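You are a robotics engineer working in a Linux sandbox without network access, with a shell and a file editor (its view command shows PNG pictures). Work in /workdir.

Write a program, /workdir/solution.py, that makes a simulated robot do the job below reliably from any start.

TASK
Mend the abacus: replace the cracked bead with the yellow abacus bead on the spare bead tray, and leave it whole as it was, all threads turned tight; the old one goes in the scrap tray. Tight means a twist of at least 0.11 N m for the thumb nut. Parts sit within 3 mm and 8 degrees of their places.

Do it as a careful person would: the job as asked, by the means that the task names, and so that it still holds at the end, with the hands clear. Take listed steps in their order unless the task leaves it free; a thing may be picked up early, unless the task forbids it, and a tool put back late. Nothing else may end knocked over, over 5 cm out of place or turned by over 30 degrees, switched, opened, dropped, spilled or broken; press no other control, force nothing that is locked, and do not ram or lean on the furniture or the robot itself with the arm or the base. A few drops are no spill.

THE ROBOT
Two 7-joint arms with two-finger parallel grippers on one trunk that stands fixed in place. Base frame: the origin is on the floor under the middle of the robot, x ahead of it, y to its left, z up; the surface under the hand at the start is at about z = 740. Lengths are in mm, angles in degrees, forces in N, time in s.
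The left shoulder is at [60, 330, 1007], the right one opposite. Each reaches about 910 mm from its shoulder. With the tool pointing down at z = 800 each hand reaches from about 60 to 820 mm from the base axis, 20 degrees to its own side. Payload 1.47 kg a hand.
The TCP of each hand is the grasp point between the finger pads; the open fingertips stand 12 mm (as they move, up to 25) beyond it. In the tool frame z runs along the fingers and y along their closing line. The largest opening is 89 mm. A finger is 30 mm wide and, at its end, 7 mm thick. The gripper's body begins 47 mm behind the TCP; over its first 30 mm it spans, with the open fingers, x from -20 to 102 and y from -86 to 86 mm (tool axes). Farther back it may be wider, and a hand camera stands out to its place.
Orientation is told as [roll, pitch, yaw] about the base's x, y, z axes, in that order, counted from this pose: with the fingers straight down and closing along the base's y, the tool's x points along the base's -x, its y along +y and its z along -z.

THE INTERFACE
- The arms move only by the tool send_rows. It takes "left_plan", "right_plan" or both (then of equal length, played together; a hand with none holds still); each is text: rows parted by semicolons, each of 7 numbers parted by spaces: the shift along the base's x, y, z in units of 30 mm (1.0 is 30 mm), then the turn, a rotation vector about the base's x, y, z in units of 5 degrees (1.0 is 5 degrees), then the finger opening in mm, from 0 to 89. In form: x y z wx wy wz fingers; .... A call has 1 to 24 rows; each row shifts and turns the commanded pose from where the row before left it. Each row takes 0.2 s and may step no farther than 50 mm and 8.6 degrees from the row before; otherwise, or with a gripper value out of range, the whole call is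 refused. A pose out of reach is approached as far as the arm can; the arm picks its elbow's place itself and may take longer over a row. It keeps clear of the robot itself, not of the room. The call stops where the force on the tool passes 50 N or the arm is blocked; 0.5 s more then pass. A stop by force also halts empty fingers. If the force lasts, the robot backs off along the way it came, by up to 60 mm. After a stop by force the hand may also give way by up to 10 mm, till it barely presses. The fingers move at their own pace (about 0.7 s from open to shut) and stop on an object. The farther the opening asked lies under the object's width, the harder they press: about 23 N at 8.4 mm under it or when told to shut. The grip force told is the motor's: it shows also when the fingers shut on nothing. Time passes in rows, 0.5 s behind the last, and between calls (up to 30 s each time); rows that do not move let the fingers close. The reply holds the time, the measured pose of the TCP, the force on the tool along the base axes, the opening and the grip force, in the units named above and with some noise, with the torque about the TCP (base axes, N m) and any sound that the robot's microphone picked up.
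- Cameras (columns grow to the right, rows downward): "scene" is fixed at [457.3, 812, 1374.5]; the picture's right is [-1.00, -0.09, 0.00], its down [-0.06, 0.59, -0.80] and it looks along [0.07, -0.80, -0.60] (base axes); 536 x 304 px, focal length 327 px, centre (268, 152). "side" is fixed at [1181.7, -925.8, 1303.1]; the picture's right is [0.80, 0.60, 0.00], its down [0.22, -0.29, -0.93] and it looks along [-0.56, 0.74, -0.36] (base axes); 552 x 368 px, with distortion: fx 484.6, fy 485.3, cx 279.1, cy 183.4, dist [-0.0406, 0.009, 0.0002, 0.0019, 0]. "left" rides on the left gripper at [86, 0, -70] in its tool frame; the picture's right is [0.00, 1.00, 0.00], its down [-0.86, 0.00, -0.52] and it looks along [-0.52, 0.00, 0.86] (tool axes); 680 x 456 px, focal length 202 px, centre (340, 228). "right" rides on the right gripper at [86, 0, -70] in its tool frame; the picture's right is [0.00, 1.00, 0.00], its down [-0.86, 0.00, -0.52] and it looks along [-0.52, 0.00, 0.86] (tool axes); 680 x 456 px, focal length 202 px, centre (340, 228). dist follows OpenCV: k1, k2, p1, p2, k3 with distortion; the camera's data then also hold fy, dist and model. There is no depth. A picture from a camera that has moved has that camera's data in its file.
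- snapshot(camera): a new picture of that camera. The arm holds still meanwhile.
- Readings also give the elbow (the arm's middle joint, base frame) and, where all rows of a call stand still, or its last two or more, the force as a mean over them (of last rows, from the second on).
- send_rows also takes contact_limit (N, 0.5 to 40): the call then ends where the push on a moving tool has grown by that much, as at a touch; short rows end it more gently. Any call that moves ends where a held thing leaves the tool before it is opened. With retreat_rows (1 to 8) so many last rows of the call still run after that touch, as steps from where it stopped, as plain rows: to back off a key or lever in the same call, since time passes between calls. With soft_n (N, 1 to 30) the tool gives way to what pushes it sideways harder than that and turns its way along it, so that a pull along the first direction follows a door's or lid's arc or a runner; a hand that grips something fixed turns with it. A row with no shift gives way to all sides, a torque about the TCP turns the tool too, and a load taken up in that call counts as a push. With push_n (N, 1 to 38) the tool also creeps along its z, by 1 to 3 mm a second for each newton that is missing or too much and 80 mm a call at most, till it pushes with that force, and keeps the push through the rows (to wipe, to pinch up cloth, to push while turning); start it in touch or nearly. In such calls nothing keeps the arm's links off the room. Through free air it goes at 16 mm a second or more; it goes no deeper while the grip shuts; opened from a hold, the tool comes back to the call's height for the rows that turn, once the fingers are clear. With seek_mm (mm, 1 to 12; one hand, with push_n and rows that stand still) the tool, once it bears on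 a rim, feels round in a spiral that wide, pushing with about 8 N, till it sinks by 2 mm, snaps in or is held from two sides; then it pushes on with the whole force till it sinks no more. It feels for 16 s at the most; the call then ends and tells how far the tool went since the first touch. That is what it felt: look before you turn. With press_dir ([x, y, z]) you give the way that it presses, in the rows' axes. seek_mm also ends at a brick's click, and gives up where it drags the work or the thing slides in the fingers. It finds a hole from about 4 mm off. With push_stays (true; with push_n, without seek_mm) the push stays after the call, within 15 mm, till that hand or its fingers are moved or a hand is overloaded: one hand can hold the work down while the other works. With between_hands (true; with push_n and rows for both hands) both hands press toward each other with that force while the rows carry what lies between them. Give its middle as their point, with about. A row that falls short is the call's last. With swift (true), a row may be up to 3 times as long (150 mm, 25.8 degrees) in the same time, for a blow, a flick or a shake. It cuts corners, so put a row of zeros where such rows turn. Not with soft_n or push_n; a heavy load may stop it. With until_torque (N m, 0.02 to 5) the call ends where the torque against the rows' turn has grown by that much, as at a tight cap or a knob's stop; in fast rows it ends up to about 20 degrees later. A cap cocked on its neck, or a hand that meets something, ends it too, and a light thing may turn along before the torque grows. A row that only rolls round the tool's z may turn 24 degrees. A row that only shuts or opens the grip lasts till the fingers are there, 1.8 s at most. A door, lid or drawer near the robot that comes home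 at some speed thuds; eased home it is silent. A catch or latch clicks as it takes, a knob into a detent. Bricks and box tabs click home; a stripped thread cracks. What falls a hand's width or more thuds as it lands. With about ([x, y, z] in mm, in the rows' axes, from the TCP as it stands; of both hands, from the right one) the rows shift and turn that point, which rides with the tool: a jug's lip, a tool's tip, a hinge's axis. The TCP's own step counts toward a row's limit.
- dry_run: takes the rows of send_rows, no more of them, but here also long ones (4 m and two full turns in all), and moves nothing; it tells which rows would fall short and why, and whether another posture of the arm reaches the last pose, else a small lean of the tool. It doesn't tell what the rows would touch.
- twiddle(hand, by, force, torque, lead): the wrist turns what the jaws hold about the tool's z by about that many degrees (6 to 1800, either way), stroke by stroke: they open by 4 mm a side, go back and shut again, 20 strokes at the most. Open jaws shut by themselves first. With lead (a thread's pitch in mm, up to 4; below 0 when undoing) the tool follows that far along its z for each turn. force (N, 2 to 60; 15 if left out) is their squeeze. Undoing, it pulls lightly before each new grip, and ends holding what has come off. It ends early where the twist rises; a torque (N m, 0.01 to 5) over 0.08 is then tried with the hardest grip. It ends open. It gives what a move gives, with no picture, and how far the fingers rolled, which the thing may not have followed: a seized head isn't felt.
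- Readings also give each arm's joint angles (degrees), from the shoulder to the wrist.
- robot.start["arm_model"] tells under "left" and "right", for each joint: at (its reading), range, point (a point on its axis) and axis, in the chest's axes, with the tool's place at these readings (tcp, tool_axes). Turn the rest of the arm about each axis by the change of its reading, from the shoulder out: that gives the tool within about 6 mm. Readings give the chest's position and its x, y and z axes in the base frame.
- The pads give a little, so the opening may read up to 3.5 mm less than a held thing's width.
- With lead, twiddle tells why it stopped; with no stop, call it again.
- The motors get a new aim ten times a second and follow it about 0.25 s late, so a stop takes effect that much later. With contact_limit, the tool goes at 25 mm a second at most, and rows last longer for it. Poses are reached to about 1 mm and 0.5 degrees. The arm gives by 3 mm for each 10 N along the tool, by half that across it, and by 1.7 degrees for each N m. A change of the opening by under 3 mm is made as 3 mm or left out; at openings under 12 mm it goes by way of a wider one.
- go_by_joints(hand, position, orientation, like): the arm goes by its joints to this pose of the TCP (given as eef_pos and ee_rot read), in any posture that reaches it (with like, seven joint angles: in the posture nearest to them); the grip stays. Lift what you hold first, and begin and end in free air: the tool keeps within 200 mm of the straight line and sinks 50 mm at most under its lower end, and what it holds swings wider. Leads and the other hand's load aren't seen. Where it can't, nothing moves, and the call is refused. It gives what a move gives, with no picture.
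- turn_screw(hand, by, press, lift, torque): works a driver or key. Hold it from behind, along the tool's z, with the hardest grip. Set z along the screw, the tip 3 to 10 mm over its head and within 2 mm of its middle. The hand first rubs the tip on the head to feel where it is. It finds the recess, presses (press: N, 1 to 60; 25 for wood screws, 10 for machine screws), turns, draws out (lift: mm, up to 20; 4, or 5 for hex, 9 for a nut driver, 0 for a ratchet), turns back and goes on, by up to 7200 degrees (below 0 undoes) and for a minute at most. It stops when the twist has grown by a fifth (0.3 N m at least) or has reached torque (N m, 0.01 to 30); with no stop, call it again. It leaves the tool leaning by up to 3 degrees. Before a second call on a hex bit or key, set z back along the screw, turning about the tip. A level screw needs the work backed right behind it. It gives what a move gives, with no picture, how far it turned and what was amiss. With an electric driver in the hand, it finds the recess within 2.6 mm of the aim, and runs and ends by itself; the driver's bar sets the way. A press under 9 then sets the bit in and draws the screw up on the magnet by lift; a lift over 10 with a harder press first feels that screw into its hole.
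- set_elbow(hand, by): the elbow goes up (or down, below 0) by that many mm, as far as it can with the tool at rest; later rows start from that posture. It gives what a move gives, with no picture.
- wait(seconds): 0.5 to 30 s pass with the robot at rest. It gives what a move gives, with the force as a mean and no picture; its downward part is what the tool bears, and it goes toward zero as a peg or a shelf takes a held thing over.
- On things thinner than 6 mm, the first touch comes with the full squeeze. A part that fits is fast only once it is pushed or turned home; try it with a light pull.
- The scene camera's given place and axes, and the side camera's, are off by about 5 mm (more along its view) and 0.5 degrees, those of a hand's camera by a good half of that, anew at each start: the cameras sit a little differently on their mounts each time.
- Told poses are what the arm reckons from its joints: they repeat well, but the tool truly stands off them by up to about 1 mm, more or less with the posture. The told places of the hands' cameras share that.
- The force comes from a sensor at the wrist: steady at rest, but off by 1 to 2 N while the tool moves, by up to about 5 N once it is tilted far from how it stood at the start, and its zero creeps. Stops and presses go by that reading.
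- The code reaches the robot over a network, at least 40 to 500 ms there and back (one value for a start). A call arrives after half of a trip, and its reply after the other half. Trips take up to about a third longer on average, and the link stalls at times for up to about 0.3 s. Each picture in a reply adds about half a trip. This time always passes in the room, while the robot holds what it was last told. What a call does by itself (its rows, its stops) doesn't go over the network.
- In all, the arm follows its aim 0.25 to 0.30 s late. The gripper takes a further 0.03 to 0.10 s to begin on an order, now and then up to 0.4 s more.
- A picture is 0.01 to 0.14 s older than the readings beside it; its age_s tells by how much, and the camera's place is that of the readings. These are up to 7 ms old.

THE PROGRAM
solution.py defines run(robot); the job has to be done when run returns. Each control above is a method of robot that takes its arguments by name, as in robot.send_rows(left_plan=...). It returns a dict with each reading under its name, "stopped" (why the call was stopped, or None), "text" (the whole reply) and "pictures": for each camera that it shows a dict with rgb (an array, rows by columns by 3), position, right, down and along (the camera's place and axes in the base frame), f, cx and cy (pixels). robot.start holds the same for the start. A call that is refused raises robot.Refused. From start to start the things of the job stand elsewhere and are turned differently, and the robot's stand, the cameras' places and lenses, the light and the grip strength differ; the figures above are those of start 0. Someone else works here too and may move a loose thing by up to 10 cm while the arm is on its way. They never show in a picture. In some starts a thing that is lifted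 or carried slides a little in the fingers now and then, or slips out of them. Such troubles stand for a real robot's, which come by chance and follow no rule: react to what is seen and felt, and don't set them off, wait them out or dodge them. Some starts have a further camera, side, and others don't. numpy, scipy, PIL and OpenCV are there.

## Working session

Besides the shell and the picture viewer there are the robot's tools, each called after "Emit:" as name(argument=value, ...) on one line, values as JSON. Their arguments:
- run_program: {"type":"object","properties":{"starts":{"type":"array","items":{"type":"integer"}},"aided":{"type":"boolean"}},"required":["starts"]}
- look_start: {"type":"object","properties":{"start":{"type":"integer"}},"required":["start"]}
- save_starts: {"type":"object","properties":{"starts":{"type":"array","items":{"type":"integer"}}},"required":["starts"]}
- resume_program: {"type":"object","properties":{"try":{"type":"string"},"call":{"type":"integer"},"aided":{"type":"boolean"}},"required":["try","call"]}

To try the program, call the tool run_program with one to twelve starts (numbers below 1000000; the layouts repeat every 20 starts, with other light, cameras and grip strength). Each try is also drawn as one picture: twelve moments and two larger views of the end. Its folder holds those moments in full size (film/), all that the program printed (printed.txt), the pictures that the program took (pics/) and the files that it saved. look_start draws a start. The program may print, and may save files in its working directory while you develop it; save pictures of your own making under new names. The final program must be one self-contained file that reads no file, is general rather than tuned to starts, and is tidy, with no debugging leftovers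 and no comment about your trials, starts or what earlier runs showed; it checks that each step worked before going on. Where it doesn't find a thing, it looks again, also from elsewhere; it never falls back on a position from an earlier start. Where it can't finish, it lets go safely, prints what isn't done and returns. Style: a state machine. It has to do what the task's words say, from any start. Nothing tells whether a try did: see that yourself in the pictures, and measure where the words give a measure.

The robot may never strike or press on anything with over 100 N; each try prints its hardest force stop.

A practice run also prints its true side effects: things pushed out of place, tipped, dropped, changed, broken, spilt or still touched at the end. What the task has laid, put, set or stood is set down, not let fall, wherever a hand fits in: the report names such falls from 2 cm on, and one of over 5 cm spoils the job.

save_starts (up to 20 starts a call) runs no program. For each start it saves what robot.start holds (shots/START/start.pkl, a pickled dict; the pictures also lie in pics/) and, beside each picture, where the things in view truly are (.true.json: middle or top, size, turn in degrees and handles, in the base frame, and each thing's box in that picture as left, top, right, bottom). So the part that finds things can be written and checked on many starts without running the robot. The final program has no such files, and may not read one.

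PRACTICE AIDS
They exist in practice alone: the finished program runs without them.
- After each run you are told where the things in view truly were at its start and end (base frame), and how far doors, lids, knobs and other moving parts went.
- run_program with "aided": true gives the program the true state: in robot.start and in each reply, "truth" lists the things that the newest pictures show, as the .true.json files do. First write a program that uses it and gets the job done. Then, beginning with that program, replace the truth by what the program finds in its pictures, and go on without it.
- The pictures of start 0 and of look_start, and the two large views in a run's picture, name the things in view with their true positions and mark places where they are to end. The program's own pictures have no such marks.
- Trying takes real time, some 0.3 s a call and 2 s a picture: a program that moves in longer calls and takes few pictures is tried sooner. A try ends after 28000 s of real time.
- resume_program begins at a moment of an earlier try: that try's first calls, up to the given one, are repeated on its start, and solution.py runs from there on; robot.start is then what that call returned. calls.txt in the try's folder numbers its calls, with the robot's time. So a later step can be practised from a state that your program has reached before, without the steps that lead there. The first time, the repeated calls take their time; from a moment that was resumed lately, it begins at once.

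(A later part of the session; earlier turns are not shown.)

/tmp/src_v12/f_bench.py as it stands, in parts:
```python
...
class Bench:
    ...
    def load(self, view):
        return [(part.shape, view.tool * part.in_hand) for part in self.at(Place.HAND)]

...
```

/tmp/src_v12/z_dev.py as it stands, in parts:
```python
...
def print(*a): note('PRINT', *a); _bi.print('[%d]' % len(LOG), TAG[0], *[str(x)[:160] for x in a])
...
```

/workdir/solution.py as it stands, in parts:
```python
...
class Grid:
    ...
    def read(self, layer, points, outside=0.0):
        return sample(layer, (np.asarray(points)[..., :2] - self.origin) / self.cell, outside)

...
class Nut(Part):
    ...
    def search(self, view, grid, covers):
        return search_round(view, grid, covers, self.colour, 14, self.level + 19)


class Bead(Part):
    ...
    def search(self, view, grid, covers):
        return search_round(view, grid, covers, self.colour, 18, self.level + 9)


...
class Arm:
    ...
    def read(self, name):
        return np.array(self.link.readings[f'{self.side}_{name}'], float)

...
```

```bash
cd /workdir && cat src/e_arm.py src/f_bench.py src/g_plan.py
```

```text
# ---------------------------------------------------------------- the arms

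class Setback(Exception):
    """A step went wrong; it may be tried again."""


class Slipped(Setback):
    """The held part has left the fingers."""


SHOULDERS = {'left': np.array([60.0, 330.0, 1007.0]), 'right': np.array([60.0, -330.0, 1007.0])}
TRAVEL = TABLE + 245
REACH_MARGIN = 12.0
WRIST_RANGE = 150.0


def tool_axes(heading, tilt=0.0):
    """The hand's camera sits on the side of the heading; tilt leans the fingertips that way."""
    return turn([0, 0, heading]) @ turn([0, -tilt, 0]) @ np.diag([1.0, -1.0, -1.0])


def spare_reach(side, point, heading=0.0, tilt=0.0):
    """How much farther the arm could stretch with its TCP there."""
    axis = tool_axes(heading, tilt)[:, 2]
    wrist = np.asarray(point) - 247 * axis - SHOULDERS[side]
    along = wrist @ axis
    across = np.linalg.norm(wrist - along[..., None] * axis, axis=-1)
    return 649 - np.hypot(along, across - 76)


class Link:
    """The robot and its newest readings."""

    def __init__(self, robot):
        self.robot, self.readings = robot, dict(robot.start)

    def call(self, control, **arguments):
        try:
            reply = getattr(self.robot, control)(**arguments)
        except self.robot.Refused as refusal:
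            raise Setback(f'{control} was refused: {refusal}')
        self.readings.update(reply)
        return reply


class Arm:
    """One arm.  Rows are relative, so it keeps track of the pose that the robot was last told: its aim."""

    def __init__(self, link, side):
        self.link, self.side, self.outward = link, side, np.sign(SHOULDERS[side][1])
        self.grip, self.load_width, self.unloaded = 89.0, None, np.zeros(3)
        self.mount, self.calibrated, self.rounds = np.zeros(6), False, 0
        self.aim = self.pose

    def read(self, name):
        return np.array(self.link.readings[f'{self.side}_{name}'], float)

    @property
    def pose(self):
        axes = Rotation.from_euler('xyz', self.read('ee_rot'), degrees=True).as_matrix()
        return Pose(self.read('eef_pos'), axes @ np.diag([-1.0, 1.0, -1.0]))

    @property
    def gap(self):
        return float(self.read('finger_gap'))

    @property
    def heading(self):
        """Not wrapped: it tells how far the wrist is wound."""
        wound = self.facing(self.aim.p) + self.read('joint angles')[6] * self.outward
        return wound + wrap(bearing(self.aim.R[:, 1]) + 90 - wound)

    @property
    def tilt(self):
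        return np.degrees(np.arcsin(self.aim.R[2, 0]))

    @property
    def awkward(self):
        """Whether the elbow has swung far to one side, from where the arm may run into the end of a joint."""
        joints = self.read('joint angles')
        return abs(joints[2]) > (30 if joints[1] < 0 else 70 if abs(joints[6]) < 100 else 100)

    def facing(self, point):
        return bearing(np.asarray(point) - SHOULDERS[self.side])

    def unwound(self, heading, point):
        """That heading, as the wrist best takes it at that point."""
        return self.facing(point) + wrap(heading - self.facing(point))

    def reaches(self, point, heading=0.0, tilt=0.0):
        return spare_reach(self.side, point, heading, tilt) > REACH_MARGIN

    def within_reach(self, point, heading, tilt=0.0):
        """That point, or the nearest one towards the shoulder that the arm reaches."""
        point = np.array(point, float)
        for _ in range(4):
            point -= max(REACH_MARGIN - spare_reach(self.side, point, heading, tilt), 0) * towards(self.facing(point))
        return point

    def send(self, rows, **options):
        """Send rows of shift, turn and opening; tells why they were stopped, or None."""
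        plan = ';'.join(' '.join(f'{value:.5f}' for value in (*(shift / 30), *(rotvec / 5), grip))
                        for shift, rotvec, grip in rows)
        stopped = self.link.call('send_rows', **{f'{self.side}_plan': plan}, **options)['stopped']
        if self.load_width and self.gap < self.load_width - 5:
            self.aim, self.load_width = self.pose, None
            raise Slipped('the part slipped out of the fingers')
        return stopped

    def line(self, shift, swing, count):
        """Poses from the aim along a shift and a swing of heading and tilt; high up, they bend to stay within reach."""
        poses, angles = [self.aim], np.array([self.heading, self.tilt])
        for share in np.arange(1, count + 1) / count:
            place, lean = self.aim.p + share * shift, angles + share * swing
            poses.append(Pose(self.within_reach(place, *lean) if share < 1 and place[2] > TRAVEL - 20 else place,
                              tool_axes(*lean) if swing.any() else self.aim.R))
        return poses

    def drive(self, point=None, heading=None, tilt=None, step=35.0, **options):
        """Send a move that is straight as far as the arm's reach allows; tells why it was stopped, or None."""
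        start = self.aim
        shift = np.zeros(3) if point is None else np.asarray(point, float) - start.p
        swing = np.array([0 if heading is None else heading - self.heading, 0 if tilt is None else tilt - self.tilt])
        count = int(np.ceil(max(1, np.linalg.norm(shift) / step, np.linalg.norm(swing) / 8)))
        for count in (count, 2 * count, 4 * count):
            poses = self.line(shift, swing, count)
            rows = [(b.p - a.p, Rotation.from_matrix(b.R @ a.R.T).as_rotvec(degrees=True), self.grip)
                    for a, b in zip(poses, poses[1:])]
            if all(np.linalg.norm(row[0]) < 49 and np.linalg.norm(row[1]) < 8.5 for row in rows):
                break
        for first in range(0, count, 24):
            stopped = self.send(rows[first:first + 24], **options)
            if stopped:
                self.aim = self.pose
                if "row's line" in stopped and shift.any() and not swing.any():
                    self.aim = start.shifted(shift * ((self.pose.p - start.p) @ shift) / (shift @ shift))
                return stopped
        self.aim = poses[-1]
        return None

    def move(self, point=None, heading=None, tilt=None, step=35.0):
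        """A move through free air, which has to arrive."""
        stopped = self.drive(point, heading, tilt, step)
        miss = self.pose.p - self.aim.p
        twist = Rotation.from_matrix(self.pose.R @ self.aim.R.T).as_rotvec(degrees=True)
        if stopped or np.linalg.norm(miss) > 6 or np.linalg.norm(twist) > 3:
            self.aim = self.pose
            raise Setback(f'the {self.side} arm did not get there: {stopped or "out of reach"}')
        self.aim = Pose(self.aim.p + 0.3 * miss, turn(0.3 * twist) @ self.aim.R)

    def feel(self, point, limit=3.0, step=4.5):
        """A slow move that ends at a touch; tells whether it touched."""
        touched = self.drive(point, step=step, contact_limit=limit) is not None
        if not touched and np.linalg.norm(self.pose.p - self.aim.p) > 6:
            self.aim = self.pose
            raise Setback(f'the {self.side} arm fell short')
        return touched

    def slide(self, point):
        """A slow move that goes on past a light rub; tells whether it arrived."""
        return any(not self.feel(point, limit) for limit in (3.0, 3.5, 4.0))

    def ease_down(self):
        """Press down and give way to the sides, so that a part caught on the tip of a rod centres itself."""
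        self.send([(np.zeros(3), np.zeros(3), self.grip)] * 5, push_n=5, soft_n=1, press_dir=[0, 0, -1])
        self.aim = self.pose

    def roll(self, angle, rise=0.0, step=23.9, **options):
        """Turn the hand about the vertical, anticlockwise as seen from above; tells whether it was stopped."""
        count = int(np.ceil(abs(angle) / step))
        rows = [(rise / count * UP, angle / count * UP, self.grip)] * count
        if abs(rise) > 1:
            rows = [(rise * UP, 0 * UP, self.grip)] + [(0 * UP, *row[1:]) for row in rows]
        stopped = self.send(rows, **options)
        self.aim = Pose(self.aim.p + rise * UP, turn(angle * UP) @ self.aim.R)
        if stopped or options:
            self.aim = self.pose
        return stopped is not None

    def fingers(self, opening):
        self.load_width = None
        if opening != self.grip:
            self.grip = float(opening)
            self.send([(np.zeros(3), np.zeros(3), self.grip)])

    def grasp(self, width):
        self.unloaded = self.read('contact_force')
        self.fingers(0)
        if not -3 < self.gap - width < 1.6:
            raise Setback(f'the fingers shut to {self.gap:.0f} mm instead of {width:.0f}')
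        self.load_width = width

    def relax(self):
        """Yield to the sideways pull of a fixed thing in the fingers."""
        pull = at_height(self.read('contact_force') - self.unloaded, 0)
        if np.linalg.norm(pull) > 1.2:
            self.drive(self.aim.p + 0.3 * pull)

    def rise(self, height=TRAVEL):
        if self.aim.p[2] < height - 3:
            self.move(self.within_reach(at_height(self.aim.p, height), self.heading, self.tilt))

    def travel(self, point, heading, tilt=0.0):
        """Go to a point by way of a height that clears the abacus."""
        if apart(point, self.aim.p) > 12 or abs(heading - self.heading) > 6 or abs(tilt - self.tilt) > 4:
            self.rise()
            if self.awkward:
                self.square_up(point)
            self.move(self.within_reach(at_height(point, max(TRAVEL, point[2])), heading, tilt), heading, tilt)
        if np.linalg.norm(self.aim.p - point) > 1 or abs(heading - self.heading) + abs(tilt - self.tilt) > 0.5:
            self.move(point, heading, tilt)

    def square_up(self, point):
        """Take the posture with the elbow above the line from the shoulder to the hand, if there is a way to it."""
        self.rise(1070)
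        facing = self.facing(point)
        point = self.within_reach(at_height(point, 1070), facing) - 30 * towards(facing)
        posture = [-facing * self.outward, 20, 0, 90, 0, 70, 0]
        for ahead in (0, -30, -60):
            with suppress(Setback):
                self.link.call('go_by_joints', hand=self.side, position=(point + ahead * towards(facing)).tolist(),
                               orientation=[0, 0, wrap(facing + 180)], like=posture)
                self.aim = self.pose
                return

    def rest(self):
        """Get out of the other arm's way."""
        point = np.array([390, 500 * self.outward, 1070])
        self.rise(1070)
        self.move(point, np.clip(self.heading, self.facing(point) - 140, self.facing(point) + 140), 0.0)

    def look(self):
        picture = self.link.call('snapshot', camera=self.side)['pictures'][self.side]
        return View(picture, self.mount, self.pose, self.gap)

    def look_from(self, point, heading, tilt):
        self.travel(self.within_reach(point, heading, tilt), heading, tilt)
        return self.look()

    def look_over(self, point, heading, tilt):
        """A look at a place on the table from above, with the fingers not in the way."""
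        return self.look_from(at_height(point, TRAVEL) - (20 + 3 * tilt) * towards(heading), heading, tilt)

    def look_around(self):
        """Views that together show all of the table within this arm's reach, each round from other places."""
        ahead, aside = [(0, 0), (90, -70), (-20, 90)][self.rounds % 3]
        self.rounds += 1
        for x, y in ((450, -170), (410, 120), (430, 380), (410, 600)):
            point = np.array([x + ahead, (y + aside) * self.outward, 1060.0])
            yield self.look_from(point, 0.7 * self.facing(point), 25)


# ---------------------------------------------------------------- what is known of the bench

NUT_SEAT, THREAD_LENGTH = RAIL_SEAT + BAR_HEIGHT, 6.5
CLEAR_OF_RODS = THREAD_TIP + 8


class Bench:
    """Where everything is, kept up to date from the pictures."""

    def __init__(self):
        low_seat = BASE_TOP + 3 * BEAD_HEIGHT
        self.nut = Nut('thumb nut', nut_shape(), 'black', 0, NUT_SEAT)
        self.rail = Rail('top rail', bar_shape(3.6, 3.6), 'warm', 0, RAIL_SEAT)
        self.beam = Bar('beam', bar_shape(4.3, 7), 'pale', 0, BEAM_SEAT)
        self.reds = [RedBead(f'{name} red bead', bead_shape('red'), 'red', y, BEAM_SEAT + BAR_HEIGHT)
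                     for name, y in (('first', ROD_PITCH), ('second', 0), ('third', -ROD_PITCH))]
        self.cracked = LowBead('cracked bead', bead_shape('yellow'), 'yellow', 0, low_seat)
        self.spare = LowBead('spare bead', bead_shape('yellow'), 'yellow', 0, low_seat, Place.UNKNOWN)
        self.upper_parts = [self.nut, self.rail, *self.reds, self.beam]
        self.parts = self.upper_parts + [self.cracked, self.spare]
        self.frame, self.bounds = frame_shape(), abacus_bounds()
        self.abacus = self.scrap_tray = None
        self.map = TableMap()

    def at(self, *places):
        return [part for part in self.parts if part.place in places]

    @property
    def held(self):
        return next(iter(self.at(Place.HAND)), None)

    @property
    def handle(self):
        if self.nut.place is Place.ABACUS:
            return Handle(self.nut.name, Nut.width, NUT_SEAT + 12)
        return Handle('middle rod', 6.0, THREAD_TIP - 26)

    def seat(self, part, height=None):
        return self.abacus(part.seat if height is None else at_height(part.seat, height))

    def abacus_shape(self, without=None):
        return self.frame + [solid for part in self.at(Place.ABACUS) if part is not without for solid in part.on_seat()]

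    def load(self, view):
        return [(part.shape, view.tool * part.in_hand) for part in self.at(Place.HAND)]

    def lying(self, without=None):
        return [(part.shape, part.pose) for part in self.at(Place.TABLE, Place.SCRAP_TRAY) if part is not without]

    def covers(self, view, without=None):
        return [(self.bounds, self.abacus)] + self.load(view) + self.lying(without)

    def chart(self, view):
        self.map.update(view, self.abacus, [(self.bounds, self.abacus)] + self.load(view), self.lying())

    def room(self, part=None, tray=None, abacus=True):
        """The free space for that part, with the places kept for the others taken."""
        outlines = [other.outline(other.pose if other.place is Place.TABLE else other.spot) for other in self.parts
                    if other is not part and (other.place is Place.TABLE or other.spot is not None)]
        if tray is None and self.scrap_tray is not None:
            outlines.append(self.scrap_tray + circle(60, 0, 0, 12))
        return self.map.room(self.abacus if abacus else None, outlines, tray)

    def hems_in(self, shifts, margin=3.0):
        """For each shift of the abacus, whether it would leave the hand no room at a bar on the table."""
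        def blocked(bar, heading):
            hand = bar.hand_around(heading)
            x, y, z = self.abacus.inverse()(bar.pose.p + hand[hand[:, 2] < CLEAR_OF_RODS] - shifts[:, None]).T
            return (np.maximum(abs(x) - np.where(z > BASE_TOP + 6, 20, 40), abs(y) - 110) < margin).any(axis=0)

        return np.any([blocked(bar, bar.pose.yaw + 90) & blocked(bar, bar.pose.yaw - 90)
                       for bar in (self.rail, self.beam) if bar.place is Place.TABLE], axis=0)

    def measure_abacus(self, view, rough=None):
        """Bring the abacus's pose up to date; tells whether the view shows it near the place expected."""
        shapes = [self.abacus_shape()]
        shapes += [shapes[0] + part.on_seat() for part in self.at(Place.UNKNOWN) if part.pose is not None]
        expected = rough or self.abacus
        on_table = lambda pose: Pose.upright(at_height(pose.p, TABLE), pose.yaw)
        start, covers, calibrated = on_table(expected), self.load(view), view.mount.any()
        for searches in ([] if rough else [[(4, 2)]]) + [[(25, 7), (6, 2)]]:
            for shape in shapes:
                pose = start
                for reach, swing in searches:
                    pose = capture([view], shape, pose, reach, swing, covers)
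                pose, share = fit([view], shape, pose, (5, 5, 1, 0, 0, 3) if calibrated else UNCALIBRATED, covers)
                if share > 0.6:
                    self.abacus = pose if calibrated else on_table(pose)
                    return True
        return False

    def measure_held(self, view):
        """Bring the held part's pose in the hand up to date; any change but a slide downward has to show clearly."""
        part = self.held
        if part is None:
            return
        pose, doubt = view.tool * part.in_hand, (1, 2 if part.tilt else 0.5, 4, 1 + part.swing, 0, part.swing / 4)
        found = fit([view], part.shape, pose, doubt)
        for enough, reach, axes in ((0.8, 10, (2, 3)), (0.6, 5, (1, 2, 3)), (0.6, 12, (1, 2, 3))):
            if found[1] < enough:
                rough = capture([view], part.shape, pose, reach, part.swing * reach / 5, axes=axes)
                other = fit([view], part.shape, rough, doubt)
                found = other if other[1] > found[1] + 0.1 else found
        unlikely = np.linalg.norm((found[0].p - pose.p).clip(min=(-np.inf, -np.inf, 0)))
        if found[1] > np.interp(unlikely, (1.5, 4), (0.45, 0.62)):
            part.in_hand = view.tool.inverse() * found[0]

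    def refine(self, part, views, pose, reach):
        """The exact pose of a part that lies near that one, and how well the last view shows it.
        Its height can only be told from more than one view."""
        covers = self.covers(views[-1], without=part)
        pose = capture(views[-1:], part.shape, pose, reach, part.swing, covers)
        pose, _ = fit(views, part.shape, pose, (3, 3, 5 if views[1:] else 0.5, 0, 0, part.swing), covers)
        return pose, support(views[-1:], part.shape, pose, covers)

    def measure_lying(self, part, views, reach, least=0.5):
        """Bring a lying part's pose up to date; tells whether the last view shows it near the place expected."""
        ray, found = part.pose.p - views[0].camera.p, (None, 0.0)
        for lift in (0, -12, 12, 24) if views[1:] else (0,):
            if found[1] < 0.7 and part.level + lift > TABLE - 5:
                other = self.refine(part, views, part.pose.shifted(ray * lift / ray[2]), reach)
                found = other if other[1] > found[1] else found
        if found[1] > least:
            part.pose = found[0]
        return found[1] > least

    def stances(self, part, view, rough, leans):
        """For each way in which the part may lie near that pose: how well the view shows it, its lean and its pose."""
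        kept, options = part.lean, []
        for part.lean in leans:
            for yaw in range(0, 360, 30) if part.on_side else (0,):
                pose, share = self.refine(part, [view], rough.nudged([0, 0, 0, 0, 0, yaw]), 6)
                options.append((share - 0.08 * (part.lean != kept), part.lean, pose))
        part.lean = kept
        return options

    def sight(self, part, view, centre, reach, fallen=False):
        """Look for a part round that point; tells whether it was found.  The spare is first known by its white tray."""
        yaw, covers, found = part.pose.yaw if part.pose else 0.0, self.covers(view, without=part), []
        for rough in part.search(view, Grid.around(centre, reach, 2.0), covers):
            level = part.level if part.pose is None or apart(rough.p, part.pose.p) < 10 else TABLE
            rough = Pose.upright(at_height(rough.p, level), yaw + wrap(rough.yaw - yaw, 180) * isinstance(part, Bar))
            options = self.stances(part, view, self.perched(part, rough), part.leans if fallen else [part.lean])
            share, lean, pose = max(options, key=itemgetter(0))
            ground = pose(circle(29, 0, 0))
            white = sample(view.colour('pale'), view.project(ground[view.shows(ground, covers)]))
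            near = any(spare_reach(side, pose.p + 30 * UP, bearing(pose.p - shoulder), 35) > 0
                       for side, shoulder in SHOULDERS.items())
            whole = view.inside(view.project(ground)).all()
            on_tray = share > 0.75 and white.sum() > 0.65 * max(len(white), 12)
            if near and whole and (share > part.least_share if part.pose else on_tray):
                found.append((share - apart(pose.p, centre) / 5000, lean, pose))
        if found:
            _, part.lean, part.pose = max(found, key=itemgetter(0))
            scrapped = part is self.cracked and apart(part.pose.p, self.scrap_tray) < 55
            part.place = Place.SCRAP_TRAY if scrapped else Place.TABLE
        return bool(found)

    def perched(self, part, pose):
        """That pose; but a red bead seen over the parked rail lies on it, and counts as turned like it."""
        rail = self.rail
        if part in self.reds and rail.place is Place.TABLE and all(abs(rail.pose.inverse()(pose.p)[:2]) < (14, 110)):
            return Pose(at_height(pose.p, rail.level + BAR_HEIGHT), rail.pose.R)
        return pose

    def sight_scrap_tray(self, view):
        found = search_scrap_tray(view, [(self.bounds, self.abacus)] + self.load(view))
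        if found is not None:
            self.scrap_tray = found
        return found is not None

    def on_tips(self, bar, view):
        """The pose of a bar that has caught on the tips of the rods, or None."""
        roughs = [capture([view], bar.shape, Pose(self.seat(bar, z), self.abacus.R @ turn([0, roll, 0])), 8, 6,
                          axes=(0, 2, 5)) for z in (ROD_TIP, THREAD_TIP) for roll in range(-30, 31, 15)]
        pose, share = max((fit([view], bar.shape, rough, (4, 4, 5, 4, 10, 4)) for rough in roughs), key=itemgetter(1))
        return pose if share > bar.close_share and pose.p[2] > TABLE + RAIL_SEAT + 2 * bar.leeway else None

    def height_over_seat(self, part, view):
        """How far above its seat the view shows the part, or None if it is not there."""
        covers = [(self.abacus_shape(without=part), self.abacus)]
        heights = np.arange(-15, 11) * part.leeway / 6
        edge_sets = [Edges(view, part.shape, Pose(self.seat(part) + z * UP, self.abacus.R), 2, covers) for z in heights]
        scores = [edges.nearest(np.zeros(len(edges.points)), 1.0)[1].sum() / max(len(edges.points), 8)
                  for edges in edge_sets]
        best = int(np.argmax(scores))
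        agree = edge_sets[best].agreement()
        return float(heights[best]) if agree.sum() > part.close_share * max(len(agree), 8) else None


# ---------------------------------------------------------------- choosing grips and places

def seat_heading(bench, arm, part):
    """The heading with which that arm serves the part's seat, or None."""
    foot, options = bench.seat(part, CLEAR_OF_RODS), []
    for turn_angle in part.turns:
        heading = arm.unwound(bench.abacus.yaw + turn_angle, foot)
        wound = abs(heading - arm.facing(foot))
        if wound < WRIST_RANGE - 15 - part.tilt and arm.reaches(part.tcp(foot, heading), heading, part.tilt):
            options.append((turn_angle != part.turn, wound, heading))
    return min(options)[2] if options else None


def table_heading(arm, part, pose, room, least=-np.inf):
    """The heading that leaves that arm's hand most room at a part lying there, or None."""
    options = []
    for heading, penalty in part.headings(pose):
        heading = arm.unwound(heading, pose.p)
        wound = abs(heading - arm.facing(pose.p))
        above = part.tcp(pose.p, heading) + 60 * UP
        if wound < WRIST_RANGE - 15 - max(part.tilt, 0) and arm.reaches(above, heading, part.tilt):
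            clearances = room.clearances(part.hand_around(heading), pose.p[None]).clip(max=25)
            if clearances.min() >= least:
                options.append((clearances.min() + clearances[1:].sum() / 2 - wound / 20 - penalty, heading))
    return max(options)[1] if options else None


def spot_clearance(part, room, places, heading):
    outline = part.outline(Pose.upright(np.zeros(3), heading - 90))
    return np.minimum(room.clearance(np.vstack([outline, part.hand_around(heading)]), places),
                      room.inland(outline, places) - 20)


def free_spot(bench, arms, part, room, least):
    """A place near the abacus where the first arm can set the part down and all can take it up, or None."""
    places, middle = Grid((250, 900), (-750, 950), 12.0).points(TABLE).reshape(-1, 3), np.zeros((1, 3))
    places = places[(room.clearance(middle, places) > 20) & (room.inland(middle, places) > 30)]
    headings, costs = np.arange(-135.0, 136.0, 15.0), []
    for arm in arms:
        away = places - SHOULDERS[arm.side]
        cost = np.full((len(headings), len(places)), np.inf)
        for row, heading in zip(cost, headings):
            wound = np.abs(heading - bearing(away.T))
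            stretch = np.min([spare_reach(arm.side, part.tcp(places + station * towards(heading), heading) + 60 * UP,
                                          heading, part.tilt) for station in part.stations], axis=0)
            usable = (wound < 100 - part.tilt) & (stretch > 35) & (np.hypot(*away.T[:2]) > 350 + 3 * part.tilt)
            if usable.any():
                clearance = spot_clearance(part, room, places[usable], heading)
                strain = wound[usable] / 10 + np.maximum(110 - stretch[usable], 0) / 5
                row[usable] = np.where(clearance > least, strain - 3 * np.minimum(clearance, 20), np.inf)
        costs.append(cost)
    total = costs[0] + sum(cost.min(axis=0) for cost in costs[1:]) \
        + np.linalg.norm(places - bench.abacus.p, axis=1) / 8 - np.minimum(room.inland(middle, places), 160) / 5
    if not np.isfinite(total).any():
        return None
    heading, place = np.unravel_index(total.argmin(), total.shape)
    return Pose.upright(places[place], headings[heading] - 90)


def tool_for(part, foot, heading):
    """The TCP, heading and tilt that stand the held part upright at foot, turned as that heading means it to be."""
    up = part.in_hand.R[:, 2]
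    tilt = np.degrees(np.arctan2(up[0], -up[2]))
    heading += wrap(heading - 90 - Pose(foot, tool_axes(heading, tilt) @ part.in_hand.R).yaw, 180)
    return foot - tool_axes(heading, tilt) @ part.in_hand.p, heading, tilt


def free_shift(bench, cost_of):
    """The cheapest shift of the abacus that ends on free table; cost_of prices an array of shifts."""
    shifts = Grid.around(np.zeros(2), 160, 4.0).points(0.0).reshape(-1, 3)
    base = box_corners((-40, 0, 40), np.linspace(-110, 110, 12), (0,)) @ bench.abacus.R.T
    room, places = bench.room(abacus=False), bench.abacus.p + shifts
    cost = np.where((room.clearance(base, places) > 6) & (room.inland(base, places) > 3), cost_of(shifts), np.inf)
    return shifts[cost.argmin()] if np.isfinite(cost).any() else None
```

```bash
cd /workdir && python3 - <<'E'
import pickle,glob,re,collections
for d in sorted(glob.glob('runs/035_*')):
    L=pickle.load(open(d+'/log.pkl','rb'))
    c=collections.Counter()
    for i,e in enumerate(L):
        t=e['reply'].get('text','')
        for m in re.findall(r'(?i)(sound[^\n]*|heard[^\n]*|crack[^\n]*|thud[^\n]*|click[^\n]*)',t): c[(m[:60],e['tag'])]+=1
    print(d,dict(c))
E
```

```text
runs/035_start260 {}
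runs/035_start261 {}
runs/035_start262 {}
runs/035_start263 {}
runs/035_start264 {}
runs/035_start265 {}
runs/035_start266 {}
runs/035_start267 {}
runs/035_start268 {}
runs/035_start269 {}
runs/035_start273 {}
runs/035_start275 {}
```

```bash
cd /workdir && cat src/[a-y]_*.py > solution.py && cat > tidy.py <<'E'
import ast, re, builtins, collections
src = open('solution.py').read(); tree = ast.parse(src)
print('lines', src.count('\n'), 'long', [i + 1 for i, l in enumerate(src.split('\n')) if len(l) > 120], 'trailing', [i + 1 for i, l in enumerate(src.split('\n')) if l != l.rstrip()])
loads = collections.Counter()
for n in ast.walk(tree):
    if isinstance(n, ast.Name) and isinstance(n.ctx, ast.Load): loads[n.id] += 1
    if isinstance(n, ast.Attribute) and isinstance(n.ctx, ast.Load): loads[n.attr] += 1
defs = set()
for n in ast.walk(tree):
    if isinstance(n, (ast.FunctionDef, ast.ClassDef)): defs.add(n.name)
    if isinstance(n, ast.Name) and isinstance(n.ctx, ast.Store): defs.add(n.id)
    if isinstance(n, ast.Attribute) and isinstance(n.ctx, ast.Store): defs.add(n.attr)
    if isinstance(n, ast.alias): defs.add(n.asname or n.name)
    if isinstance(n, ast.arg): defs.add(n.arg)
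    if isinstance(n, ast.ExceptHandler) and n.name: defs.add(n.name)
print('never read', sorted(d for d in defs if not loads[d] and not d.startswith('_') and not loads[d.upper()]))
print('undefined', sorted({n.id for n in ast.walk(tree) if isinstance(n, ast.Name)} - defs - set(dir(builtins))))
for f in ast.walk(tree):
    if isinstance(f, ast.FunctionDef):
        st = {n.id for n in ast.walk(f) if isinstance(n, ast.Name) and isinstance(n.ctx, ast.Store)} | {a.arg for a in f.args.args}
        ld = {n.id for n in ast.walk(f) if isinstance(n, ast.Name) and isinstance(n.ctx, ast.Load)}
        if st - ld - {'_', 'self'}: print('unused in', f.name, st - ld - {'_', 'self'})
print('words', [(i + 1, l.strip()) for i, l in enumerate(src.split('\n')) if re.search(r'(?i)truth|open\(|pickle|debug|trial|layout|todo|sleep|earlier run', l)])
E
python3 tidy.py; python3 -c "import solution"; cp solution.py /tmp/final_v12.py; md5sum solution.py
```

```text
lines 2018 long [] trailing []
never read []
undefined []
words []
665aa9086c4dc6b3dae76f4538aed0d3  solution.py
```

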